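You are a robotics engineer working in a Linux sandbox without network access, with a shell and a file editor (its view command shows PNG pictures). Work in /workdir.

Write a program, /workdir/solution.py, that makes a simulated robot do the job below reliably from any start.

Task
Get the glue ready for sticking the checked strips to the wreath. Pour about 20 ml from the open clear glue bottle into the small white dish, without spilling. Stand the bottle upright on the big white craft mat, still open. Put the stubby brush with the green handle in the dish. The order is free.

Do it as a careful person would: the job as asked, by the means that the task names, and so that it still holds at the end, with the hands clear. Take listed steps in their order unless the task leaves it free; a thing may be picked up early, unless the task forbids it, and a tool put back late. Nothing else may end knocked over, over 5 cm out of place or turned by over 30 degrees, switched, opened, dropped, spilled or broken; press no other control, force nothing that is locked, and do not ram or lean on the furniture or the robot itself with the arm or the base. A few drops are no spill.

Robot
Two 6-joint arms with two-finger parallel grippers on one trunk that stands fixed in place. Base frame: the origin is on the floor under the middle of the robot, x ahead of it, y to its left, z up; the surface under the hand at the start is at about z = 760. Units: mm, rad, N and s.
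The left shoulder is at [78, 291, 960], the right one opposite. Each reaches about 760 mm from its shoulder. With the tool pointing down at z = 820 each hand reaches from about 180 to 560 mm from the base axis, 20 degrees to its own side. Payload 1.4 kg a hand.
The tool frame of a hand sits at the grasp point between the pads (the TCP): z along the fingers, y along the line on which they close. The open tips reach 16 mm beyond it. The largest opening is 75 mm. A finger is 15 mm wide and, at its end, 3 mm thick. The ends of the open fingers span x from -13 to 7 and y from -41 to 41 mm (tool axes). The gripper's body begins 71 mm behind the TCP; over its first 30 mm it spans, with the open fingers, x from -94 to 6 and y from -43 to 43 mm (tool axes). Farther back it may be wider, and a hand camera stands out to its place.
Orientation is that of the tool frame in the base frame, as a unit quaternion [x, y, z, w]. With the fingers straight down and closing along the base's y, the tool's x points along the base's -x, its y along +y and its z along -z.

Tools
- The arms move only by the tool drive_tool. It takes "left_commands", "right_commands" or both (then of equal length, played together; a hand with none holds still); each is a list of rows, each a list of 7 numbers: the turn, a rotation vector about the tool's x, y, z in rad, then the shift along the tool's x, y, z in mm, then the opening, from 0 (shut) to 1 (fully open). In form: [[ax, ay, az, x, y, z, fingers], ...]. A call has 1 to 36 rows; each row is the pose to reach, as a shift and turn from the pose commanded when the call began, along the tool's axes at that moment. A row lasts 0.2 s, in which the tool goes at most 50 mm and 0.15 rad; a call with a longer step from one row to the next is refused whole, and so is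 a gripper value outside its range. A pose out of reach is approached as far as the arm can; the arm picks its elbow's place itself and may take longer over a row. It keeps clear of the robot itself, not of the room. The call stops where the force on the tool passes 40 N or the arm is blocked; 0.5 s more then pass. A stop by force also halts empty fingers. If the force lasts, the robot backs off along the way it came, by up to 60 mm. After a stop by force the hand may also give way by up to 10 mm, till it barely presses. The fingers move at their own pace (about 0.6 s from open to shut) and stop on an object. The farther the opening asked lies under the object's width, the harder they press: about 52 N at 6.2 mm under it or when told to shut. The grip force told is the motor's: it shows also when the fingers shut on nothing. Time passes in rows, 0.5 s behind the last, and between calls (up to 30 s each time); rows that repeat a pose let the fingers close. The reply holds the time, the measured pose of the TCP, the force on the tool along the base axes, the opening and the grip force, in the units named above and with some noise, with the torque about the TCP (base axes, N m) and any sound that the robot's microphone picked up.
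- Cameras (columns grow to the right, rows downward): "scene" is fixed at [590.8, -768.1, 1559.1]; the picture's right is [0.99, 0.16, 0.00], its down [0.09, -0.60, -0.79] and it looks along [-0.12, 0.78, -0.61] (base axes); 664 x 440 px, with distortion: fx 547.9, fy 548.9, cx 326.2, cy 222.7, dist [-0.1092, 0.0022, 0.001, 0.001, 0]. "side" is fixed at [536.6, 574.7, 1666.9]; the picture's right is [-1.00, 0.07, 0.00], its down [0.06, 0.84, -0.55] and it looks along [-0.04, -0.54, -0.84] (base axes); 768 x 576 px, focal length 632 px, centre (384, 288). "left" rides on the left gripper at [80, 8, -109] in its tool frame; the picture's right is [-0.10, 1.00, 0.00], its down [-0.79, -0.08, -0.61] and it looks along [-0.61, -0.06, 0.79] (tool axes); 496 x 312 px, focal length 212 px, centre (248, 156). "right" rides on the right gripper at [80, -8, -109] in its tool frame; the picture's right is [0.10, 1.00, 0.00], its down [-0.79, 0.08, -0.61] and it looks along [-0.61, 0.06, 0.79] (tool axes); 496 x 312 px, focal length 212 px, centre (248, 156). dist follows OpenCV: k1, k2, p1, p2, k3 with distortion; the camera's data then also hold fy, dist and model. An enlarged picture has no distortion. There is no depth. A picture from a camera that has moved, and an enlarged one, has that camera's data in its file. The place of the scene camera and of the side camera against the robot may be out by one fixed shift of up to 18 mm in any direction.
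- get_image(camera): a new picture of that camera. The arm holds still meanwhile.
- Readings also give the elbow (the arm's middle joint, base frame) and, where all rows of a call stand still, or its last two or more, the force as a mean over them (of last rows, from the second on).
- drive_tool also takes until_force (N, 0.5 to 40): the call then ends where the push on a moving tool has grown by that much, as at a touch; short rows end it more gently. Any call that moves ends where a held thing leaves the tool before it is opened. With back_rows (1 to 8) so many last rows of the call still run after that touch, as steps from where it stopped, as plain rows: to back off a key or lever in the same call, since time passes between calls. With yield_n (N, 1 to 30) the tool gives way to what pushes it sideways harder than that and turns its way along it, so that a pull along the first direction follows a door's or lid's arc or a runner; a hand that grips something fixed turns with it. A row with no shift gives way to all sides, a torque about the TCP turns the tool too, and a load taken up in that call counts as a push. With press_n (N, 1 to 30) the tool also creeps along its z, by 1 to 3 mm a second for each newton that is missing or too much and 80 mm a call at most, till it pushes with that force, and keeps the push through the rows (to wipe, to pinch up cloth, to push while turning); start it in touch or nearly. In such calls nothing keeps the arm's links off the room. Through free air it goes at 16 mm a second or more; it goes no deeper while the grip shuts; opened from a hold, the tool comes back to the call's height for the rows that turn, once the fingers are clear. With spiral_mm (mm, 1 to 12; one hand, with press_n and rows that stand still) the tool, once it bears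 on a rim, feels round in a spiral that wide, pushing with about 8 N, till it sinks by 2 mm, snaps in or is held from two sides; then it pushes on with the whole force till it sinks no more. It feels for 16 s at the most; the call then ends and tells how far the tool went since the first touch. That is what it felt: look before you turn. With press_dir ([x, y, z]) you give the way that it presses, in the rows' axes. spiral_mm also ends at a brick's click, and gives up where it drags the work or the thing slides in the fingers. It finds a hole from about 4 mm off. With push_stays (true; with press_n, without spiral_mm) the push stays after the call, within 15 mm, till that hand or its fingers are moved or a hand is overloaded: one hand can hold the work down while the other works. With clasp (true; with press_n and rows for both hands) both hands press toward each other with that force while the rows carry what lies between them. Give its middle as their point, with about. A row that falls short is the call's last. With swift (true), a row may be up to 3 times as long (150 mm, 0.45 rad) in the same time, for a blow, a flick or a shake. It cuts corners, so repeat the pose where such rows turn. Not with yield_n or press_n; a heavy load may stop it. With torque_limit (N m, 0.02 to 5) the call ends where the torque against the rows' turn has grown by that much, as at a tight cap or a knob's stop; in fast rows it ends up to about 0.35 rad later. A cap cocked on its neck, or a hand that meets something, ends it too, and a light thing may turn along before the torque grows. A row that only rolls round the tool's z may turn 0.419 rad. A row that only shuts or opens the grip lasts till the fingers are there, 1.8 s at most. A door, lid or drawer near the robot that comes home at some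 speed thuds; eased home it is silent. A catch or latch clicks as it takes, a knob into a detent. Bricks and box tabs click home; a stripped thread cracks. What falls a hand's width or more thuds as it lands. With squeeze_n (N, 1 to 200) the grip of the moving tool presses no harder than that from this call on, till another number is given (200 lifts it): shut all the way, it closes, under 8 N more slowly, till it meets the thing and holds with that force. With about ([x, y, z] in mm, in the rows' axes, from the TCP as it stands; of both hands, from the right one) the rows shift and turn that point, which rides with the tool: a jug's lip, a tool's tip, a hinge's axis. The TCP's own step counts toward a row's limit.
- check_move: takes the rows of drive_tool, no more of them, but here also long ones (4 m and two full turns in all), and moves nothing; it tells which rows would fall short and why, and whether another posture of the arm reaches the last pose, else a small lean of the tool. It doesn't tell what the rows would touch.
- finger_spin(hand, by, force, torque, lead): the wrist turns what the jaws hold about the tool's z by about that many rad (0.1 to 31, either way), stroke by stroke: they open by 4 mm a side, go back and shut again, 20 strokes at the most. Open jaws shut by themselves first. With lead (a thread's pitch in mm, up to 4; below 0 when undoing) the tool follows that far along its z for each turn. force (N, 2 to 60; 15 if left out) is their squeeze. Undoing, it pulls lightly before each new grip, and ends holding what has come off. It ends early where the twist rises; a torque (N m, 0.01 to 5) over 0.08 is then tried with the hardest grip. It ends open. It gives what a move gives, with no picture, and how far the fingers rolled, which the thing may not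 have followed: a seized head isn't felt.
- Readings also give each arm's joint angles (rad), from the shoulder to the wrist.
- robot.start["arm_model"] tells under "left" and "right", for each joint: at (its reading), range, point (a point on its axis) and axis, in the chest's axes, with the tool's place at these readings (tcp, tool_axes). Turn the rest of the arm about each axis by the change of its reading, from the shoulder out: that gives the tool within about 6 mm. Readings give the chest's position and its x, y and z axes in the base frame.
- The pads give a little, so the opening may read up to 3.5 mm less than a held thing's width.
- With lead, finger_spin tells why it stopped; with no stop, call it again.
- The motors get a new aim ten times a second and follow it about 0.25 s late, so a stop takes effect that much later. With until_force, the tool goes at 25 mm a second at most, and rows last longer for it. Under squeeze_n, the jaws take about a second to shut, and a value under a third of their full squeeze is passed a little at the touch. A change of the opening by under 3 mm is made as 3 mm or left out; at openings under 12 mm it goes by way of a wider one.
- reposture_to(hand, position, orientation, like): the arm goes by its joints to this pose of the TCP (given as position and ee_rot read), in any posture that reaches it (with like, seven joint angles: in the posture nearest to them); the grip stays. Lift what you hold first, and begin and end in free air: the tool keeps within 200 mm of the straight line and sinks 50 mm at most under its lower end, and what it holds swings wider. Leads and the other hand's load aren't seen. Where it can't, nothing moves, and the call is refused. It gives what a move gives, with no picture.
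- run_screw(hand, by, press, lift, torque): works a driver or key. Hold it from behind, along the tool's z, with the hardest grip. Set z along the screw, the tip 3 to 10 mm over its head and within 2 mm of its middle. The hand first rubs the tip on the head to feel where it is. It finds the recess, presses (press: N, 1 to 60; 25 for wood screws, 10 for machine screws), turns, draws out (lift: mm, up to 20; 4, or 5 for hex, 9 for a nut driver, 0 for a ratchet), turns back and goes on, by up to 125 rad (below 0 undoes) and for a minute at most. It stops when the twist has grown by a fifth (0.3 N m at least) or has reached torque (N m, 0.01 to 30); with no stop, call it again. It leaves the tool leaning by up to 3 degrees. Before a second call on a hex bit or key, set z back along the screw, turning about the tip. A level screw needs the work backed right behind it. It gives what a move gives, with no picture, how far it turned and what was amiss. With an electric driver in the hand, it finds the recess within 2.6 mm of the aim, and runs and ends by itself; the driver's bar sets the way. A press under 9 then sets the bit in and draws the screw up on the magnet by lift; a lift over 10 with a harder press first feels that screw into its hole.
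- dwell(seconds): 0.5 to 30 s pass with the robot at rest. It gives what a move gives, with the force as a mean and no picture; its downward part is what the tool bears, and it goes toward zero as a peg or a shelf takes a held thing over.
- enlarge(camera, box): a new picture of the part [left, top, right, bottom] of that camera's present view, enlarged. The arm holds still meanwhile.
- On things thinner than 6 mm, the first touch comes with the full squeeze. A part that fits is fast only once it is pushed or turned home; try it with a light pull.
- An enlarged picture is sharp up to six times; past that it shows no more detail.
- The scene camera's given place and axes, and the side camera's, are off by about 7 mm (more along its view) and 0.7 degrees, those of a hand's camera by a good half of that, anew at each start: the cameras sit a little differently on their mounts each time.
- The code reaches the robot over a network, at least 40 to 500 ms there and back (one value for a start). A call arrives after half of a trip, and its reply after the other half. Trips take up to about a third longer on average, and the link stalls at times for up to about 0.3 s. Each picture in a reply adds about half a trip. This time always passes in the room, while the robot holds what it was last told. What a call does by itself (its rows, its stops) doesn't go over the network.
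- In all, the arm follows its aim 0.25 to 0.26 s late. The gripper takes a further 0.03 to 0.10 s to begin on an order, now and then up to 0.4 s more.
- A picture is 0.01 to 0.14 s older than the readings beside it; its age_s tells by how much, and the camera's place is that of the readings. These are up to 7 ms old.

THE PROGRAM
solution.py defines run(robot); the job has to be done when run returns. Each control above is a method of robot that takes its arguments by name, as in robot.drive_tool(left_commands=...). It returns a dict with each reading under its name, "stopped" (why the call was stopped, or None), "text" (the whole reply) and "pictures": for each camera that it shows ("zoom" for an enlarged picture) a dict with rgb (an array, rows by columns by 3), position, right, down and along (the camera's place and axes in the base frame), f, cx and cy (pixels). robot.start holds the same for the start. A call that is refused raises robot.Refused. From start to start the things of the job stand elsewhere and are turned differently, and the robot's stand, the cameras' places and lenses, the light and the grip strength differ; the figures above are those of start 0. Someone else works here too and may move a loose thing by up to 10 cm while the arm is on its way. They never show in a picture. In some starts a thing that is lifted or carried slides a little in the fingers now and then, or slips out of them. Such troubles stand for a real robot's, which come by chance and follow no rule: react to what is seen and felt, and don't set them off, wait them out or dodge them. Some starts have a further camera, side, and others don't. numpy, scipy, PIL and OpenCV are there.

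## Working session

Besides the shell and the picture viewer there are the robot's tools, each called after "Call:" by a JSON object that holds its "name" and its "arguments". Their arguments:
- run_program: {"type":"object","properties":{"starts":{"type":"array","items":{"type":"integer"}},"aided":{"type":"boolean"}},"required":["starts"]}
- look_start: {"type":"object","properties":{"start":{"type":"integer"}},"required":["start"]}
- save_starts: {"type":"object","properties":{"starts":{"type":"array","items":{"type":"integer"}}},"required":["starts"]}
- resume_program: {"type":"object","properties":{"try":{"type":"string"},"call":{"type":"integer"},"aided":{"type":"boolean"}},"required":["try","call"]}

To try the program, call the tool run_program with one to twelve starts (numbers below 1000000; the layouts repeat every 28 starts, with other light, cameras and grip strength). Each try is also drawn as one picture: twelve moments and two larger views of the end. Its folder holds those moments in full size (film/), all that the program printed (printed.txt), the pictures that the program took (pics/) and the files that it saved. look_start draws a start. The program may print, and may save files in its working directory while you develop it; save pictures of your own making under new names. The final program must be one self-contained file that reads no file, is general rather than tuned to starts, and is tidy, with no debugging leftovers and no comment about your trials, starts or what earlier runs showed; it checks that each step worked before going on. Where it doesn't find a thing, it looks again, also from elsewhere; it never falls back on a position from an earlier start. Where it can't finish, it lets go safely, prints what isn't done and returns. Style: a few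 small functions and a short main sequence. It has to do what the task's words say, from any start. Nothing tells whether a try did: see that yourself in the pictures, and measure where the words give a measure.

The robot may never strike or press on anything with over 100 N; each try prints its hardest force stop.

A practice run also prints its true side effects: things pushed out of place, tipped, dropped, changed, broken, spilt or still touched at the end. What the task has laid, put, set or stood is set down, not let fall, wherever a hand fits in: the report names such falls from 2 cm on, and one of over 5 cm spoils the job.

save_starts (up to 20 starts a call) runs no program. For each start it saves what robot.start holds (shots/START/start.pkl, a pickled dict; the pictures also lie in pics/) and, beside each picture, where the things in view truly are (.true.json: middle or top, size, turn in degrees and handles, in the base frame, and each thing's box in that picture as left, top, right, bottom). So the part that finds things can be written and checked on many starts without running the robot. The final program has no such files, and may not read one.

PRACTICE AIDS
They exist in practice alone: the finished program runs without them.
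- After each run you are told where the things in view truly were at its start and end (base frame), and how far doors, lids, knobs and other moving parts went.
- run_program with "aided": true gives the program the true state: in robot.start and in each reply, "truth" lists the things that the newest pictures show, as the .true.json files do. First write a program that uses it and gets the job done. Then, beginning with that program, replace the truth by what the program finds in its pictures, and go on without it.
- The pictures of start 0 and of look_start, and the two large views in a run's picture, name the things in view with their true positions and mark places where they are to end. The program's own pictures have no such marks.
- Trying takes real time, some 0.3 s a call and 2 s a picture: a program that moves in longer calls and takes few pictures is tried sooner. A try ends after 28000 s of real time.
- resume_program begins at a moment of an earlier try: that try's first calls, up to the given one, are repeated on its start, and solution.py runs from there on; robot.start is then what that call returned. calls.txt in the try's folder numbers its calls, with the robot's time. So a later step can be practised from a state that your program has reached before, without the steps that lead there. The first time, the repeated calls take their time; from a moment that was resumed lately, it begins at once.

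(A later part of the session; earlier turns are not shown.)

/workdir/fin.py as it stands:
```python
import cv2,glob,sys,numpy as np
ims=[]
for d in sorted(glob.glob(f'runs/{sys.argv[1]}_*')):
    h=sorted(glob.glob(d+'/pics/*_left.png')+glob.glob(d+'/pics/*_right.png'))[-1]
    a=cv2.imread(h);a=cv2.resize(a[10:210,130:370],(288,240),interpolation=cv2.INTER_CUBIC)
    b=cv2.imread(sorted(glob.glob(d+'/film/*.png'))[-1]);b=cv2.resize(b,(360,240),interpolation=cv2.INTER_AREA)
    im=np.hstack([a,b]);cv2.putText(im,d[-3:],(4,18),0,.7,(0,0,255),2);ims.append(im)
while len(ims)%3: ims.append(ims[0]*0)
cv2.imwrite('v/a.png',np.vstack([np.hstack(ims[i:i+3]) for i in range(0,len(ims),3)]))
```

Call:
{"name": "run_program", "arguments": {"starts": [412,413,414,415,416,417,418,419,420,421,422,423]}}

```text
start 412: the program ran to its end; ended at 359 s after 115 calls; force stops 0; side effects: none; picture: runs/041_start412/film.png
truly, at the start (base frame, mm): tacky glue bottle middle [386.0, -240.0, 818.0], turned 61.0 degrees; glue dish middle [378.0, -46.0, 775.0], turned -22.0 degrees; craft mat middle [733.0, 52.0, 761.0], turned -90.0 degrees; stubby brush middle [384.0, -164.0, 767.0], turned -6.0 degrees; glue bottle cap middle [300.0, -280.0, 779.0], turned -90.0 degrees; glue stick middle [523.0, -348.0, 774.0], slid to 0.0 (shut 0.0, open 60.0); spring clamp middle [443.0, 205.0, 765.0], turned -75.0 degrees; fifth clamp jaw middle [455.0, 212.0, 765.0], turned to -0.0 degrees (shut 0.0, open 34.0); spring clamp middle [463.0, 270.0, 765.0], turned -24.0 degrees; glue gun middle [636.0, -382.0, 774.0], turned 6.0 degrees; fourth clamp jaw middle [465.0, 283.0, 765.0], turned to -0.0 degrees (shut 0.0, open 34.0); glue gun trigger middle [616.0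, -377.0, 774.0], turned to -0.0 degrees (shut 0.0, open 17.0); spring clamp middle [456.0, 323.0, 765.0], turned 22.0 degrees; third clamp jaw middle [448.0, 334.0, 765.0], turned to -0.0 degrees (shut 0.0, open 34.0); clear ruler middle [673.0, -247.0, 763.0], turned -85.0 degrees
truly, at the end (base frame, mm): tacky glue bottle middle [588.0, -168.0, 820.0], turned 91.0 degrees; glue dish middle [378.0, -46.0, 775.0], turned -22.0 degrees; craft mat middle [734.0, 52.0, 761.0], turned -90.0 degrees; stubby brush middle [369.0, -39.0, 785.0], turned -53.0 degrees; glue bottle cap middle [300.0, -280.0, 779.0], turned -90.0 degrees
truly, parts that move: glue stick slides from 0 (shut) to 60 (open) mm: 0 at the start, 0 to 0 on the way, 0 at the end; fifth clamp jaw turns from 0 (shut) to 34 (open) degrees: -0 at the start, -0 to -0 on the way, -0 at the end; fourth clamp jaw turns from 0 (shut) to 34 (open) degrees: -0 at the start, -0 to -0 on the way, -0 at the end; glue gun trigger turns from 0 (shut) to 17 (open) degrees: -0 at the start, -0 to -0 on the way, -0 at the end; third clamp jaw turns from 0 (shut) to 34 (open) degrees: -0 at the start, -0 to -0 on the way, -0 at the end; glue gun switch slides from 0 (shut) to 6 (open) mm: -0 at the start, -0 to -0 on the way, -0 at the end
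put_brush: the brush is not where it was seen
The dish holds about 19.7 ml of glue.

start 413: the program ran to its end; ended at 523 s after 158 calls; force stops 0; side effects: none; picture: runs/041_start413/film.png
truly, at the start (base frame, mm): tacky glue bottle middle [146.0, -470.0, 818.0], turned 3.0 degrees; glue dish middle [378.0, -195.0, 775.0], turned 105.0 degrees; craft mat middle [591.0, -517.0, 761.0], turned -135.0 degrees; stubby brush middle [206.0, -252.0, 767.0], turned -81.0 degrees; glue stick middle [159.0, -652.0, 774.0], slid to 0.0 (shut 0.0, open 60.0); glue gun middle [215.0, -756.0, 774.0], turned -39.0 degrees; glue gun switch middle [140.0, -743.0, 789.0], slid to -0.0 (shut 0.0, open 6.0); glue gun trigger middle [204.0, -737.0, 774.0], turned to -0.0 degrees (shut 0.0, open 17.0); clear ruler middle [337.0, -686.0, 763.0], turned -130.0 degrees
truly, at the end (base frame, mm): tacky glue bottle middle [371.0, -540.0, 820.0], turned -24.0 degrees; glue dish middle [378.0, -195.0, 775.0], turned 105.0 degrees; craft mat middle [591.0, -517.0, 761.0], turned -135.0 degrees; stubby brush middle [379.0, -204.0, 785.0], turned 104.0 degrees; glue bottle cap middle [49.0, -445.0, 779.0], turned -135.0 degrees; glue stick middle [159.0, -652.0, 774.0], slid to 0.0 (shut 0.0, open 60.0); glue gun middle [215.0, -756.0, 774.0], turned -39.0 degrees; glue gun trigger middle [204.0, -737.0, 774.0], turned to -0.0 degrees (shut 0.0, open 17.0); clear ruler middle [337.0, -686.0, 763.0], turned -130.0 degrees
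truly, parts that move: glue stick slides from 0 (shut) to 60 (open) mm: 0 at the start, 0 to 0 on the way, 0 at the end; glue gun switch slides from 0 (shut) to 6 (open) mm: -0 at the start, -0 to -0 on the way, -0 at the end; glue gun trigger turns from 0 (shut) to 17 (open) degrees: -0 at the start, -0 to -0 on the way, -0 at the end; fifth clamp jaw turns from 0 (shut) to 34 (open) degrees: -0 at the start, -0 to -0 on the way, -0 at the end; fourth clamp jaw turns from 0 (shut) to 34 (open) degrees: -0 at the start, -0 to -0 on the way, -0 at the end; third clamp jaw turns from 0 (shut) to 34 (open) degrees: -0 at the start, -0 to -0 on the way, -0 at the end; second clamp jaw turns from 0 (shut) to 34 (open) degrees: -0 at the start, -0 to -0 on the way, -0 at the end; first clamp jaw turns from 0 (shut) to 34 (open) degrees: -0 at the start, -0 to -0 on the way, -0 at the end
The dish holds about 20.3 ml of glue.

start 414: the program ran to its end; ended at 743 s after 243 calls; force stops 0; side effects: none; picture: runs/041_start414/film.png
truly, at the start (base frame, mm): tacky glue bottle middle [640.0, -29.0, 818.0], turned 63.0 degrees; glue dish middle [487.0, -63.0, 775.0], turned 6.0 degrees; craft mat middle [764.0, 273.0, 761.0], turned -45.0 degrees; stubby brush middle [582.0, -189.0, 767.0], turned 87.0 degrees; third clamp jaw middle [363.0, 270.0, 765.0], turned to -0.0 degrees (shut 0.0, open 34.0); spring clamp middle [376.0, 268.0, 765.0], turned 67.0 degrees; spring clamp middle [419.0, 235.0, 765.0], turned 21.0 degrees; spring clamp middle [452.0, 176.0, 765.0], turned -30.0 degrees; fourth clamp jaw middle [411.0, 247.0, 765.0], turned to -0.0 degrees (shut 0.0, open 34.0); fifth clamp jaw middle [455.0, 189.0, 765.0], turned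 to -0.0 degrees (shut 0.0, open 34.0); spring clamp middle [342.0, 312.0, 765.0], turned 33.0 degrees; second clamp jaw middle [331.0, 321.0, 765.0], turned to -0.0 degrees (shut 0.0, open 34.0); spring clamp middle [305.0, 345.0, 765.0], turned 55.0 degrees; first clamp jaw middle [292.0, 350.0, 765.0], turned to -0.0 degrees (shut 0.0, open 34.0); wire wreath ring middle [247.0, 502.0, 767.0], turned -33.0 degrees
truly, at the end (base frame, mm): tacky glue bottle middle [556.0, 323.0, 820.0], turned 119.0 degrees; glue dish middle [485.0, -60.0, 775.0], turned 7.0 degrees; craft mat middle [764.0, 273.0, 761.0], turned -45.0 degrees; stubby brush middle [492.0, -66.0, 785.0], turned 140.0 degrees; wire wreath ring middle [247.0, 502.0, 767.0], turned -33.0 degrees; fabric strip middle [196.0, 744.0, 762.0], its own corners [[41.0, 566.0, 762.0], [394.0, 872.0, 760.0], [371.0, 907.0, 760.0], [12.0, 595.0, 765.0]], 100% lying open; first clamp jaw middle [292.0, 350.0, 765.0], turned to -0.0 degrees (shut 0.0, open 34.0); stringy fabric strip middle [274.0, 715.0, 762.0], its own corners [[107.0, 550.0, 760.0], [482.0, 831.0, 763.0], [460.0, 866.0, 761.0], [77.0, 579.0, 765.0]], 100% lying open; spring clamp middle [305.0, 345.0, 765.0], turned 55.0 degrees; fabric strip middle [174.0, 822.0, 762.0], its own corners [[24.0, 638.0, 762.0], [360.0, 967.0, 760.0], [333.0, 999.0, 760.0], [-5.0, 668.0, 760.0]], 100% lying open; second clamp jaw middle [331.0, 321.0, 765.0], turned to -0.0 degrees (shut 0.0, open 34.0); spring clamp middle [342.0, 312.0, 765.0], turned 33.0 degrees
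truly, parts that move: third clamp jaw turns from 0 (shut) to 34 (open) degrees: -0 at the start, -0 to -0 on the way, -0 at the end; fourth clamp jaw turns from 0 (shut) to 34 (open) degrees: -0 at the start, -0 to -0 on the way, -0 at the end; fifth clamp jaw turns from 0 (shut) to 34 (open) degrees: -0 at the start, -0 to -0 on the way, -0 at the end; second clamp jaw turns from 0 (shut) to 34 (open) degrees: -0 at the start, -0 to -0 on the way, -0 at the end; first clamp jaw turns from 0 (shut) to 34 (open) degrees: -0 at the start, -0 to -0 on the way, -0 at the end; glue stick slides from 0 (shut) to 60 (open) mm: 0 at the start, 0 to 0 on the way, 0 at the end; glue gun trigger turns from 0 (shut) to 17 (open) degrees: -0 at the start, -0 to -0 on the way, -0 at the end
pour_glue: the bottle has to be taken anew, at 17 ml
The dish holds about 19.7 ml of glue.

start 415: the program ran to its end; ended at 530 s after 162 calls; force stops 0; side effects: none; picture: runs/041_start415/film.png
truly, at the start (base frame, mm): tacky glue bottle middle [395.0, -262.0, 818.0], turned 22.0 degrees; glue dish middle [422.0, 32.0, 775.0], turned -97.0 degrees; craft mat middle [733.0, 2.0, 761.0], turned -90.0 degrees; stubby brush middle [280.0, 35.0, 767.0], turned 94.0 degrees; glue bottle cap middle [300.0, -330.0, 779.0], turned -90.0 degrees; spring clamp middle [443.0, 155.0, 765.0], turned -75.0 degrees; fifth clamp jaw middle [455.0, 162.0, 765.0], turned to -0.0 degrees (shut 0.0, open 34.0); spring clamp middle [463.0, 220.0, 765.0], turned -24.0 degrees; fourth clamp jaw middle [465.0, 233.0, 765.0], turned to -0.0 degrees (shut 0.0, open 34.0); spring clamp middle [456.0, 273.0, 765.0], turned 22.0 degrees; third clamp jaw middle [448.0, 284.0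, 765.0], turned to -0.0 degrees (shut 0.0, open 34.0); glue stick middle [523.0, -398.0, 774.0], slid to 0.0 (shut 0.0, open 60.0); spring clamp middle [462.0, 329.0, 765.0], turned -12.0 degrees; second clamp jaw middle [462.0, 343.0, 765.0], turned to -0.0 degrees (shut 0.0, open 34.0); sponge middle [460.0, -775.0, 776.0]; spring clamp middle [460.0, 378.0, 765.0], turned 10.0 degrees
truly, at the end (base frame, mm): tacky glue bottle middle [603.0, -187.0, 820.0], turned -4.0 degrees; glue dish middle [422.0, 32.0, 775.0], turned -97.0 degrees; craft mat middle [733.0, 2.0, 761.0], turned -90.0 degrees; stubby brush middle [419.0, 40.0, 785.0], turned -70.0 degrees; glue bottle cap middle [300.0, -330.0, 779.0], turned -90.0 degrees
truly, parts that move: fifth clamp jaw turns from 0 (shut) to 34 (open) degrees: -0 at the start, -0 to -0 on the way, -0 at the end; fourth clamp jaw turns from 0 (shut) to 34 (open) degrees: -0 at the start, -0 to -0 on the way, -0 at the end; third clamp jaw turns from 0 (shut) to 34 (open) degrees: -0 at the start, -0 to -0 on the way, -0 at the end; glue stick slides from 0 (shut) to 60 (open) mm: 0 at the start, 0 to 0 on the way, 0 at the end; second clamp jaw turns from 0 (shut) to 34 (open) degrees: -0 at the start, -0 to -0 on the way, -0 at the end; glue gun trigger turns from 0 (shut) to 17 (open) degrees: -0 at the start, -0 to -0 on the way, -0 at the end; glue gun switch slides from 0 (shut) to 6 (open) mm: -0 at the start, -0 to -0 on the way, -0 at the end; first clamp jaw turns from 0 (shut) to 34 (open) degrees: -0 at the start, -0 to -0 on the way, -0 at the end
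put_brush: the brush is not where it was seen
put_brush: the brush left the fingers
put_brush: the brush left the fingers
The dish holds about 19.7 ml of glue.

start 416: the program ran to its end; ended at 558 s after 165 calls; force stops 0; side effects: none; picture: runs/041_start416/film.png
truly, at the start (base frame, mm): tacky glue bottle middle [387.0, 185.0, 818.0], turned 147.0 degrees; glue dish middle [223.0, 222.0, 775.0], turned 20.0 degrees; craft mat middle [446.0, 520.0, 761.0], turned -45.0 degrees; stubby brush middle [228.0, 15.0, 767.0], turned -15.0 degrees; near fabric edge middle [363.0, 564.0, 771.0], its own corners [[344.0, 560.0, 764.0], [445.0, 390.0, 763.0], [478.0, 414.0, 765.0], [372.0, 575.0, 772.0]], 67% lying open; fifth clamp jaw middle [137.0, 436.0, 765.0], turned to -0.0 degrees (shut 0.0, open 34.0); spring clamp middle [133.0, 423.0, 765.0], turned -30.0 degrees; check fabric middle [411.0, 581.0, 774.0], its own corners [[373.0, 575.0, 772.0], [478.0, 415.0, 767.0], [521.0, 414.0, 771.0], [427.0, 590.0, 779.0]], 48% lying open; glue bottle cap middle [375.0, -21.0, 779.0], turned -45.0 degrees; far fabric edge middle [454.0, 584.0, 773.0], its own corners [[427.0, 590.0, 780.0], [522.0, 415.0, 772.0], [547.0, 432.0, 766.0], [462.0, 593.0, 763.0]], 47% lying open; thread tangle middle [500.0, 494.0, 764.0]; spring clamp middle [58.0, 516.0, 765.0], turned 67.0 degrees; third clamp jaw middle [45.0, 518.0, 765.0], turned to -0.0 degrees (shut 0.0, open 34.0); spring clamp middle [23.0, 559.0, 765.0], turned 33.0 degrees; second clamp jaw middle [13.0, 569.0, 765.0], turned to -0.0 degrees (shut 0.0, open 34.0); spring clamp middle [-13.0, 593.0, 765.0], turned 55.0 degrees
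truly, at the end (base frame, mm): tacky glue bottle middle [194.0, 616.0, 820.0], turned 88.0 degrees; glue dish middle [223.0, 222.0, 775.0], turned 20.0 degrees; craft mat middle [446.0, 520.0, 761.0], turned -45.0 degrees; stubby brush middle [219.0, 229.0, 785.0], turned -57.0 degrees; spring clamp middle [23.0, 559.0, 765.0], turned 33.0 degrees; second clamp jaw middle [13.0, 569.0, 765.0], turned to -0.0 degrees (shut 0.0, open 34.0); spring clamp middle [-13.0, 593.0, 765.0], turned 55.0 degrees; third clamp jaw middle [45.0, 518.0, 765.0], turned to -0.0 degrees (shut 0.0, open 34.0); first clamp jaw middle [-26.0, 597.0, 765.0], turned to -0.0 degrees (shut 0.0, open 34.0); spring clamp middle [58.0, 516.0, 765.0], turned 67.0 degrees; fourth clamp jaw middle [93.0, 494.0, 765.0], turned to -0.0 degrees (shut 0.0, open 34.0); spring clamp middle [101.0, 483.0, 765.0], turned 21.0 degrees; spring clamp middle [133.0, 423.0, 765.0], turned -30.0 degrees; fifth clamp jaw middle [137.0, 436.0, 765.0], turned to -0.0 degrees (shut 0.0, open 34.0); wire wreath ring middle [-71.0, 750.0, 767.0], turned -33.0 degrees; near fabric edge middle [363.0, 564.0, 771.0], its own corners [[344.0, 560.0, 764.0], [445.0, 390.0, 763.0], [478.0, 414.0, 765.0], [372.0, 575.0, 772.0]], 67% lying open
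truly, parts that move: fifth clamp jaw turns from 0 (shut) to 34 (open) degrees: -0 at the start, -0 to -0 on the way, -0 at the end; third clamp jaw turns from 0 (shut) to 34 (open) degrees: -0 at the start, -0 to -0 on the way, -0 at the end; second clamp jaw turns from 0 (shut) to 34 (open) degrees: -0 at the start, -0 to -0 on the way, -0 at the end; first clamp jaw turns from 0 (shut) to 34 (open) degrees: -0 at the start, -0 to -0 on the way, -0 at the end; fourth clamp jaw turns from 0 (shut) to 34 (open) degrees: -0 at the start, -0 to -0 on the way, -0 at the end; glue stick slides from 0 (shut) to 60 (open) mm: 0 at the start, 0 to 0 on the way, 0 at the end; glue gun trigger turns from 0 (shut) to 17 (open) degrees: -0 at the start, -0 to -0 on the way, -0 at the end; glue gun switch slides from 0 (shut) to 6 (open) mm: -0 at the start, -0 to -0 on the way, -0 at the end
stand_bottle: the bottle is not on the mat
stand_bottle: the bottle is not where it was seen
stand_bottle: the bottle is not where it was seen
The dish holds about 20.3 ml of glue.

start 417: the program ran to its end; ended at 430 s after 142 calls; force stops 1, the hardest at 40 N; side effects: none; picture: runs/041_start417/film.png
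truly, at the start (base frame, mm): tacky glue bottle middle [283.0, -106.0, 818.0], turned -169.0 degrees; glue dish middle [371.0, 67.0, 775.0], turned -139.0 degrees; craft mat middle [733.0, 102.0, 761.0], turned -90.0 degrees; stubby brush middle [448.0, -34.0, 767.0], turned -25.0 degrees; glue bottle cap middle [300.0, -230.0, 779.0], turned -90.0 degrees; spring clamp middle [443.0, 255.0, 765.0], turned -75.0 degrees; fifth clamp jaw middle [455.0, 262.0, 765.0], turned to -0.0 degrees (shut 0.0, open 34.0); spring clamp middle [463.0, 320.0, 765.0], turned -24.0 degrees; fourth clamp jaw middle [465.0, 333.0, 765.0], turned to -0.0 degrees (shut 0.0, open 34.0); glue stick middle [523.0, -298.0, 774.0], slid to 0.0 (shut 0.0, open 60.0); spring clamp middle [456.0, 373.0, 765.0], turned 22.0 degrees; third clamp jaw middle [448.0, 384.0, 765.0], turned to -0.0 degrees (shut 0.0, open 34.0); spring clamp middle [462.0, 429.0, 765.0], turned -12.0 degrees; second clamp jaw middle [462.0, 443.0, 765.0], turned to -0.0 degrees (shut 0.0, open 34.0); glue gun middle [636.0, -332.0, 774.0], turned 6.0 degrees; glue gun switch middle [574.0, -377.0, 789.0], slid to -0.0 (shut 0.0, open 6.0)
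truly, at the end (base frame, mm): tacky glue bottle middle [599.0, 281.0, 820.0], turned 10.0 degrees; glue dish middle [371.0, 67.0, 775.0], turned -139.0 degrees; craft mat middle [733.0, 102.0, 761.0], turned -90.0 degrees; stubby brush middle [379.0, 61.0, 785.0], turned 152.0 degrees
truly, parts that move: fifth clamp jaw turns from 0 (shut) to 34 (open) degrees: -0 at the start, -0 to -0 on the way, -0 at the end; fourth clamp jaw turns from 0 (shut) to 34 (open) degrees: -0 at the start, -0 to -0 on the way, -0 at the end; glue stick slides from 0 (shut) to 60 (open) mm: 0 at the start, 0 to 0 on the way, 0 at the end; third clamp jaw turns from 0 (shut) to 34 (open) degrees: -0 at the start, -0 to -0 on the way, -0 at the end; second clamp jaw turns from 0 (shut) to 34 (open) degrees: -0 at the start, -0 to -0 on the way, -0 at the end; glue gun switch slides from 0 (shut) to 6 (open) mm: -0 at the start, -0 to -0 on the way, -0 at the end; glue gun trigger turns from 0 (shut) to 17 (open) degrees: -0 at the start, -0 to -0 on the way, -0 at the end; first clamp jaw turns from 0 (shut) to 34 (open) degrees: -0 at the start, -0 to -0 on the way, -0 at the end
stand_bottle: the left arm was held up
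clear_hands: the left arm was held up
clear_hands: the left arm was held up
clear_hands: the left arm was held up
clear_hands: the left arm was held up
clear_hands: the left arm was held up
clear_hands: the left arm was held up
clear_hands: the left arm was held up
clear_hands: the left arm was held up
clear_hands: the left arm was held up
clear_hands: the left arm was held up
clear_hands: the left arm was held up
clear_hands: the left arm was held up
stand_bottle: the left arm was held up
clear_hands: the left arm was held up
clear_hands: the left arm was held up
clear_hands: the left arm was held up
clear_hands: the left arm was held up
clear_hands: the left arm was held up
put_brush: the brush is not where it was seen
The dish holds about 21.0 ml of glue.

start 418: the program ran to its end; ended at 802 s after 223 calls; force stops 0; side effects: none; picture: runs/041_start418/film.png
truly, at the start (base frame, mm): tacky glue bottle middle [306.0, -24.0, 818.0], turned -105.0 degrees; glue dish middle [348.0, 143.0, 775.0], turned 91.0 degrees; craft mat middle [683.0, 102.0, 761.0], turned -90.0 degrees; stubby brush middle [220.0, -104.0, 767.0], turned 40.0 degrees; glue bottle cap middle [250.0, -230.0, 779.0], turned -90.0 degrees; spring clamp middle [393.0, 255.0, 765.0], turned -75.0 degrees; fifth clamp jaw middle [405.0, 262.0, 765.0], turned to -0.0 degrees (shut 0.0, open 34.0); spring clamp middle [413.0, 320.0, 765.0], turned -24.0 degrees; fourth clamp jaw middle [415.0, 333.0, 765.0], turned to -0.0 degrees (shut 0.0, open 34.0); spring clamp middle [406.0, 373.0, 765.0], turned 22.0 degrees; third clamp jaw middle [398.0, 384.0, 765.0], turned to -0.0 degrees (shut 0.0, open 34.0); glue stick middle [473.0, -298.0, 774.0], slid to 0.0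 (shut 0.0, open 60.0); spring clamp middle [412.0, 429.0, 765.0], turned -12.0 degrees; second clamp jaw middle [411.0, 443.0, 765.0], turned to -0.0 degrees (shut 0.0, open 34.0); spring clamp middle [410.0, 478.0, 765.0], turned 10.0 degrees; first clamp jaw middle [404.0, 491.0, 765.0], turned to -0.0 degrees (shut 0.0, open 34.0)
truly, at the end (base frame, mm): tacky glue bottle middle [560.0, -63.0, 820.0], turned 93.0 degrees; glue dish middle [348.0, 143.0, 775.0], turned 91.0 degrees; craft mat middle [683.0, 102.0, 761.0], turned -90.0 degrees; stubby brush middle [157.0, -34.0, 767.0], turned 57.0 degrees; glue bottle cap middle [250.0, -230.0, 779.0], turned -90.0 degrees
truly, parts that move: fifth clamp jaw turns from 0 (shut) to 34 (open) degrees: -0 at the start, -0 to -0 on the way, -0 at the end; fourth clamp jaw turns from 0 (shut) to 34 (open) degrees: -0 at the start, -0 to -0 on the way, -0 at the end; third clamp jaw turns from 0 (shut) to 34 (open) degrees: -0 at the start, -0 to -0 on the way, -0 at the end; glue stick slides from 0 (shut) to 60 (open) mm: 0 at the start, 0 to 0 on the way, 0 at the end; second clamp jaw turns from 0 (shut) to 34 (open) degrees: -0 at the start, -0 to -0 on the way, -0 at the end; first clamp jaw turns from 0 (shut) to 34 (open) degrees: -0 at the start, -0 to -0 on the way, -0 at the end; glue gun trigger turns from 0 (shut) to 17 (open) degrees: -0 at the start, -0 to -0 on the way, -0 at the end; glue gun switch slides from 0 (shut) to 6 (open) mm: -0 at the start, -0 to -0 on the way, -0 at the end
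put_brush: the brush is out of reach
put_brush: the brush is out of reach
put_brush: the right arm was held up
put_brush: the brush is out of reach
put_brush: the brush is out of reach
put_brush: the brush is out of reach
put_brush: the brush is out of reach
put_brush: the brush is out of reach
put_brush: the brush is out of reach
put_brush: the brush is out of reach
put_brush: the right arm was held up
put_brush: the brush is out of reach
Not done: put brush
The dish holds about 20.3 ml of glue.

start 419: the program ran to its end; ended at 293 s after 100 calls; force stops 0; side effects: none; picture: runs/041_start419/film.png
truly, at the start (base frame, mm): tacky glue bottle middle [377.0, 274.0, 818.0], turned -55.0 degrees; glue dish middle [240.0, 203.0, 775.0], turned 72.0 degrees; craft mat middle [517.0, 520.0, 761.0], turned -45.0 degrees; stubby brush middle [353.0, 21.0, 767.0], turned -144.0 degrees; spring clamp middle [204.0, 423.0, 765.0], turned -30.0 degrees; fifth clamp jaw middle [208.0, 436.0, 765.0], turned to -0.0 degrees (shut 0.0, open 34.0); spring clamp middle [172.0, 483.0, 765.0], turned 21.0 degrees; fourth clamp jaw middle [164.0, 494.0, 765.0], turned to -0.0 degrees (shut 0.0, open 34.0); glue bottle cap middle [445.0, -21.0, 779.0], turned -45.0 degrees; spring clamp middle [129.0, 516.0, 765.0], turned 67.0 degrees; third clamp jaw middle [116.0, 518.0, 765.0], turned to -0.0 degrees (shut 0.0, open 34.0); spring clamp middle [94.0, 559.0, 765.0], turned 33.0 degrees; second clamp jaw middle [84.0, 569.0, 765.0], turned to -0.0 degrees (shut 0.0, open 34.0); near fabric edge middle [433.0, 564.0, 771.0], its own corners [[415.0, 560.0, 764.0], [516.0, 390.0, 763.0], [548.0, 414.0, 765.0], [443.0, 575.0, 772.0]], 67% lying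 open; spring clamp middle [57.0, 593.0, 765.0], turned 55.0 degrees; first clamp jaw middle [45.0, 597.0, 765.0], turned to -0.0 degrees (shut 0.0, open 34.0)
truly, at the end (base frame, mm): tacky glue bottle middle [303.0, 585.0, 820.0], turned 147.0 degrees; glue dish middle [240.0, 203.0, 775.0], turned 72.0 degrees; craft mat middle [517.0, 521.0, 761.0], turned -45.0 degrees; stubby brush middle [237.0, 194.0, 785.0], turned 73.0 degrees; first clamp jaw middle [45.0, 597.0, 765.0], turned to -0.0 degrees (shut 0.0, open 34.0); spring clamp middle [57.0, 593.0, 765.0], turned 55.0 degrees; second clamp jaw middle [84.0, 569.0, 765.0], turned to -0.0 degrees (shut 0.0, open 34.0); spring clamp middle [94.0, 559.0, 765.0], turned 33.0 degrees; third clamp jaw middle [116.0, 518.0, 765.0], turned to -0.0 degrees (shut 0.0, open 34.0); spring clamp middle [129.0, 516.0, 765.0], turned 67.0 degrees; fourth clamp jaw middle [164.0, 494.0, 765.0], turned to -0.0 degrees (shut 0.0, open 34.0); spring clamp middle [172.0, 483.0, 765.0], turned 21.0 degrees; wire wreath ring middle [0.0, 750.0, 767.0], turned -33.0 degrees; spring clamp middle [204.0, 423.0, 765.0], turned -30.0 degrees; fifth clamp jaw middle [208.0, 436.0, 765.0], turned to -0.0 degrees (shut 0.0, open 34.0)
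truly, parts that move: fifth clamp jaw turns from 0 (shut) to 34 (open) degrees: -0 at the start, -0 to -0 on the way, -0 at the end; fourth clamp jaw turns from 0 (shut) to 34 (open) degrees: -0 at the start, -0 to -0 on the way, -0 at the end; third clamp jaw turns from 0 (shut) to 34 (open) degrees: -0 at the start, -0 to -0 on the way, -0 at the end; second clamp jaw turns from 0 (shut) to 34 (open) degrees: -0 at the start, -0 to -0 on the way, -0 at the end; first clamp jaw turns from 0 (shut) to 34 (open) degrees: -0 at the start, -0 to -0 on the way, -0 at the end; glue stick slides from 0 (shut) to 60 (open) mm: 0 at the start, 0 to 0 on the way, 0 at the end; glue gun trigger turns from 0 (shut) to 17 (open) degrees: -0 at the start, -0 to -0 on the way, -0 at the end
The dish holds about 19.7 ml of glue.

start 420: the program ran to its end; ended at 327 s after 106 calls; force stops 0; side effects: none; picture: runs/041_start420/film.png
truly, at the start (base frame, mm): tacky glue bottle middle [399.0, -186.0, 818.0], turned 26.0 degrees; glue dish middle [399.0, 126.0, 775.0], turned 29.0 degrees; craft mat middle [783.0, 52.0, 761.0], turned -90.0 degrees; stubby brush middle [381.0, -19.0, 767.0], turned -60.0 degrees; glue bottle cap middle [350.0, -280.0, 779.0], turned -90.0 degrees; spring clamp middle [493.0, 205.0, 765.0], turned -75.0 degrees; fifth clamp jaw middle [505.0, 212.0, 765.0], turned to -0.0 degrees (shut 0.0, open 34.0); spring clamp middle [513.0, 270.0, 765.0], turned -24.0 degrees; fourth clamp jaw middle [515.0, 283.0, 765.0], turned to -0.0 degrees (shut 0.0, open 34.0); spring clamp middle [506.0, 323.0, 765.0], turned 22.0 degrees; third clamp jaw middle [498.0, 334.0, 765.0], turned to -0.0 degrees (shut 0.0, open 34.0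); glue stick middle [573.0, -348.0, 774.0], slid to 0.0 (shut 0.0, open 60.0); spring clamp middle [512.0, 379.0, 765.0], turned -12.0 degrees; second clamp jaw middle [512.0, 393.0, 765.0], turned to -0.0 degrees (shut 0.0, open 34.0); sponge middle [510.0, -725.0, 776.0]; spring clamp middle [510.0, 428.0, 765.0], turned 10.0 degrees
truly, at the end (base frame, mm): tacky glue bottle middle [642.0, -166.0, 820.0], turned 50.0 degrees; glue dish middle [400.0, 124.0, 775.0], turned 30.0 degrees; craft mat middle [783.0, 52.0, 761.0], turned -90.0 degrees; stubby brush middle [394.0, 118.0, 785.0], turned 50.0 degrees
truly, parts that move: fifth clamp jaw turns from 0 (shut) to 34 (open) degrees: -0 at the start, -0 to -0 on the way, -0 at the end; fourth clamp jaw turns from 0 (shut) to 34 (open) degrees: -0 at the start, -0 to -0 on the way, -0 at the end; third clamp jaw turns from 0 (shut) to 34 (open) degrees: -0 at the start, -0 to -0 on the way, -0 at the end; glue stick slides from 0 (shut) to 60 (open) mm: 0 at the start, 0 to 0 on the way, 0 at the end; second clamp jaw turns from 0 (shut) to 34 (open) degrees: -0 at the start, -0 to -0 on the way, -0 at the end; glue gun trigger turns from 0 (shut) to 17 (open) degrees: -0 at the start, -0 to -0 on the way, -0 at the end; first clamp jaw turns from 0 (shut) to 34 (open) degrees: -0 at the start, -0 to -0 on the way, -0 at the end; glue gun switch slides from 0 (shut) to 6 (open) mm: -0 at the start, -0 to -0 on the way, -0 at the end
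The dish holds about 23.5 ml of glue.

start 421: the program ran to its end; ended at 363 s after 114 calls; force stops 0; side effects: none; picture: runs/041_start421/film.png
truly, at the start (base frame, mm): tacky glue bottle middle [358.0, -175.0, 818.0], turned 5.0 degrees; glue dish middle [473.0, -27.0, 775.0], turned -119.0 degrees; craft mat middle [783.0, 52.0, 761.0], turned -90.0 degrees; stubby brush middle [262.0, -7.0, 767.0], turned 80.0 degrees; glue bottle cap middle [350.0, -280.0, 779.0], turned -90.0 degrees; spring clamp middle [493.0, 205.0, 765.0], turned -75.0 degrees; fifth clamp jaw middle [505.0, 212.0, 765.0], turned to -0.0 degrees (shut 0.0, open 34.0); spring clamp middle [513.0, 270.0, 765.0], turned -24.0 degrees; fourth clamp jaw middle [515.0, 283.0, 765.0], turned to -0.0 degrees (shut 0.0, open 34.0); glue stick middle [573.0, -348.0, 774.0], slid to 0.0 (shut 0.0, open 60.0); spring clamp middle [506.0, 323.0, 765.0], turned 22.0 degrees; third clamp jaw middle [498.0, 334.0, 765.0], turned to -0.0 degrees (shut 0.0, open 34.0); spring clamp middle [512.0, 379.0, 765.0], turned -12.0 degrees
truly, at the end (base frame, mm): tacky glue bottle middle [637.0, 287.0, 820.0], turned -174.0 degrees; glue dish middle [473.0, -27.0, 775.0], turned -119.0 degrees; craft mat middle [783.0, 52.0, 761.0], turned -90.0 degrees; stubby brush middle [472.0, -18.0, 785.0], turned -84.0 degrees
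truly, parts that move: fifth clamp jaw turns from 0 (shut) to 34 (open) degrees: -0 at the start, -0 to -0 on the way, -0 at the end; fourth clamp jaw turns from 0 (shut) to 34 (open) degrees: -0 at the start, -0 to -0 on the way, -0 at the end; glue stick slides from 0 (shut) to 60 (open) mm: 0 at the start, 0 to 0 on the way, 0 at the end; third clamp jaw turns from 0 (shut) to 34 (open) degrees: -0 at the start, -0 to -0 on the way, -0 at the end; second clamp jaw turns from 0 (shut) to 34 (open) degrees: -0 at the start, -0 to -0 on the way, -0 at the end; first clamp jaw turns from 0 (shut) to 34 (open) degrees: -0 at the start, -0 to -0 on the way, -0 at the end; glue gun trigger turns from 0 (shut) to 17 (open) degrees: -0 at the start, -0 to -0 on the way, -0 at the end; glue gun switch slides from 0 (shut) to 6 (open) mm: -0 at the start, -0 to -0 on the way, -0 at the end
put_brush: the brush is not where it was seen
The dish holds about 20.3 ml of glue.

start 422: the program ran to its end; ended at 322 s after 108 calls; force stops 0; side effects: none; picture: runs/041_start422/film.png
truly, at the start (base frame, mm): tacky glue bottle middle [369.0, -86.0, 818.0], turned -125.0 degrees; glue dish middle [350.0, 129.0, 775.0], turned -106.0 degrees; craft mat middle [733.0, 52.0, 761.0], turned -90.0 degrees; stubby brush middle [333.0, -159.0, 767.0], turned 160.0 degrees; glue bottle cap middle [300.0, -280.0, 779.0], turned -90.0 degrees; spring clamp middle [443.0, 205.0, 765.0], turned -75.0 degrees; fifth clamp jaw middle [455.0, 212.0, 765.0], turned to -0.0 degrees (shut 0.0, open 34.0); spring clamp middle [463.0, 270.0, 765.0], turned -24.0 degrees; fourth clamp jaw middle [465.0, 283.0, 765.0], turned to -0.0 degrees (shut 0.0, open 34.0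); glue stick middle [523.0, -348.0, 774.0], slid to 0.0 (shut 0.0, open 60.0); spring clamp middle [456.0, 323.0, 765.0], turned 22.0 degrees; third clamp jaw middle [448.0, 334.0, 765.0], turned to -0.0 degrees (shut 0.0, open 34.0); spring clamp middle [462.0, 379.0, 765.0], turned -12.0 degrees; second clamp jaw middle [462.0, 393.0, 765.0], turned to -0.0 degrees (shut 0.0, open 34.0); glue gun middle [636.0, -382.0, 774.0], turned 6.0 degrees
truly, at the end (base frame, mm): tacky glue bottle middle [611.0, 258.0, 820.0], turned 56.0 degrees; glue dish middle [350.0, 129.0, 775.0], turned -106.0 degrees; craft mat middle [733.0, 52.0, 761.0], turned -90.0 degrees; stubby brush middle [352.0, 138.0, 785.0], turned -103.0 degrees; glue bottle cap middle [300.0, -280.0, 779.0], turned -90.0 degrees
truly, parts that move: fifth clamp jaw turns from 0 (shut) to 34 (open) degrees: -0 at the start, -0 to -0 on the way, -0 at the end; fourth clamp jaw turns from 0 (shut) to 34 (open) degrees: -0 at the start, -0 to -0 on the way, -0 at the end; glue stick slides from 0 (shut) to 60 (open) mm: 0 at the start, 0 to 0 on the way, 0 at the end; third clamp jaw turns from 0 (shut) to 34 (open) degrees: -0 at the start, -0 to -0 on the way, -0 at the end; second clamp jaw turns from 0 (shut) to 34 (open) degrees: -0 at the start, -0 to -0 on the way, -0 at the end; first clamp jaw turns from 0 (shut) to 34 (open) degrees: -0 at the start, -0 to -0 on the way, -0 at the end; glue gun trigger turns from 0 (shut) to 17 (open) degrees: -0 at the start, -0 to -0 on the way, -0 at the end; glue gun switch slides from 0 (shut) to 6 (open) mm: -0 at the start, -0 to -0 on the way, -0 at the end
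The dish holds about 21.0 ml of glue.

start 423: the program ran to its end; ended at 441 s after 154 calls; force stops 0; side effects: none; picture: runs/041_start423/film.png
truly, at the start (base frame, mm): tacky glue bottle middle [730.0, -48.0, 818.0], turned -95.0 degrees; glue dish middle [438.0, -5.0, 775.0], turned -127.0 degrees; craft mat middle [764.0, 273.0, 761.0], turned -45.0 degrees; stubby brush middle [579.0, -220.0, 767.0], turned 18.0 degrees; spring clamp middle [452.0, 176.0, 765.0], turned -30.0 degrees; spring clamp middle [419.0, 235.0, 765.0], turned 21.0 degrees; fifth clamp jaw middle [455.0, 189.0, 765.0], turned to -0.0 degrees (shut 0.0, open 34.0); spring clamp middle [376.0, 268.0, 765.0], turned 67.0 degrees; third clamp jaw middle [363.0, 270.0, 765.0], turned to -0.0 degrees (shut 0.0, open 34.0); fourth clamp jaw middle [411.0, 247.0, 765.0], turned to -0.0 degrees (shut 0.0, open 34.0); spring clamp middle [342.0, 312.0, 765.0], turned 33.0 degrees; second clamp jaw middle [331.0, 321.0, 765.0], turned to -0.0 degrees (shut 0.0, open 34.0); spring clamp middle [305.0, 345.0, 765.0], turned 55.0 degrees; first clamp jaw middle [292.0, 350.0, 765.0], turned to -0.0 degrees (shut 0.0, open 34.0)
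truly, at the end (base frame, mm): tacky glue bottle middle [555.0, 344.0, 820.0], turned -124.0 degrees; glue dish middle [438.0, -5.0, 775.0], turned -127.0 degrees; craft mat middle [764.0, 273.0, 761.0], turned -45.0 degrees; stubby brush middle [433.0, 3.0, 785.0], turned -57.0 degrees; wire wreath ring middle [247.0, 502.0, 767.0], turned -33.0 degrees; fabric strip middle [196.0, 744.0, 762.0], its own corners [[41.0, 566.0, 762.0], [394.0, 872.0, 760.0], [371.0, 907.0, 760.0], [12.0, 595.0, 765.0]], 100% lying open; first clamp jaw middle [292.0, 350.0, 765.0], turned to -0.0 degrees (shut 0.0, open 34.0); stringy fabric strip middle [274.0, 715.0, 762.0], its own corners [[107.0, 550.0, 760.0], [482.0, 831.0, 763.0], [460.0, 866.0, 761.0], [77.0, 579.0, 765.0]], 100% lying open; spring clamp middle [305.0, 345.0, 765.0], turned 55.0 degrees; fabric strip middle [174.0, 822.0, 762.0], its own corners [[24.0, 638.0, 762.0], [360.0, 967.0, 760.0], [333.0, 999.0, 760.0], [-5.0, 668.0, 760.0]], 100% lying open; second clamp jaw middle [331.0, 321.0, 765.0], turned to -0.0 degrees (shut 0.0, open 34.0)
truly, parts that move: fifth clamp jaw turns from 0 (shut) to 34 (open) degrees: -0 at the start, -0 to -0 on the way, -0 at the end; third clamp jaw turns from 0 (shut) to 34 (open) degrees: -0 at the start, -0 to -0 on the way, -0 at the end; fourth clamp jaw turns from 0 (shut) to 34 (open) degrees: -0 at the start, -0 to -0 on the way, -0 at the end; second clamp jaw turns from 0 (shut) to 34 (open) degrees: -0 at the start, -0 to -0 on the way, -0 at the end; first clamp jaw turns from 0 (shut) to 34 (open) degrees: -0 at the start, -0 to -0 on the way, -0 at the end; glue stick slides from 0 (shut) to 60 (open) mm: 0 at the start, 0 to 0 on the way, 0 at the end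; glue gun trigger turns from 0 (shut) to 17 (open) degrees: -0 at the start, -0 to -0 on the way, -0 at the end; glue gun switch slides from 0 (shut) to 6 (open) mm: -0 at the start, -0 to -0 on the way, -0 at the end
pour_glue: the bottle is out of reach
pour_glue: the fingers missed the bottle
The dish holds about 20.3 ml of glue.
```

```bash
cd /workdir && python3 fin.py 041; cat runs/041_start417/calls.txt | sed -n 60,125p | cut -c1-220
```

```text
60 216.8 s drive_tool
61 219.7 s dwell
62 220.1 s get_image
63 227.8 s drive_tool
64 230.6 s dwell
65 230.9 s get_image
66 239.0 s drive_tool
67 241.9 s dwell
68 242.2 s get_image
69 247.8 s drive_tool
70 251.6 s drive_tool
71 254.8 s drive_tool
72 255.2 s get_image
73 259.3 s drive_tool
74 263.7 s drive_tool
75 268.2 s drive_tool
76 269.4 s drive_tool
77 272.1 s drive_tool
78 274.5 s drive_tool
79 274.9 s get_image
80 280.0 s drive_tool
81 281.4 s drive_tool
82 282.6 s drive_tool
83 283.7 s drive_tool
84 284.9 s drive_tool
85 286.1 s drive_tool
86 287.2 s drive_tool
87 288.4 s drive_tool
88 289.6 s drive_tool
89 290.8 s drive_tool
90 292.1 s drive_tool
91 293.3 s drive_tool
92 294.5 s drive_tool
93 295.7 s drive_tool
94 296.9 s drive_tool
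95 298.1 s drive_tool
96 299.3 s drive_tool
97 300.5 s drive_tool
98 301.9 s drive_tool
99 305.6 s drive_tool
100 308.9 s drive_tool
101 309.2 s get_image
102 314.9 s get_image
103 323.2 s drive_tool
104 326.5 s drive_tool
105 326.8 s get_image
106 330.0 s drive_tool
107 330.4 s get_image
108 333.7 s drive_tool
109 337.5 s drive_tool
110 340.9 s drive_tool
111 341.2 s get_image
112 351.0 s drive_tool
113 356.1 s drive_tool
114 356.4 s get_image
115 359.8 s drive_tool
116 360.1 s get_image
117 362.5 s drive_tool
118 366.9 s drive_tool
119 371.4 s drive_tool
120 371.8 s get_image
121 373.8 s drive_tool
122 378.5 s drive_tool
123 383.3 s drive_tool
124 385.8 s drive_tool
125 386.1 s get_image
```

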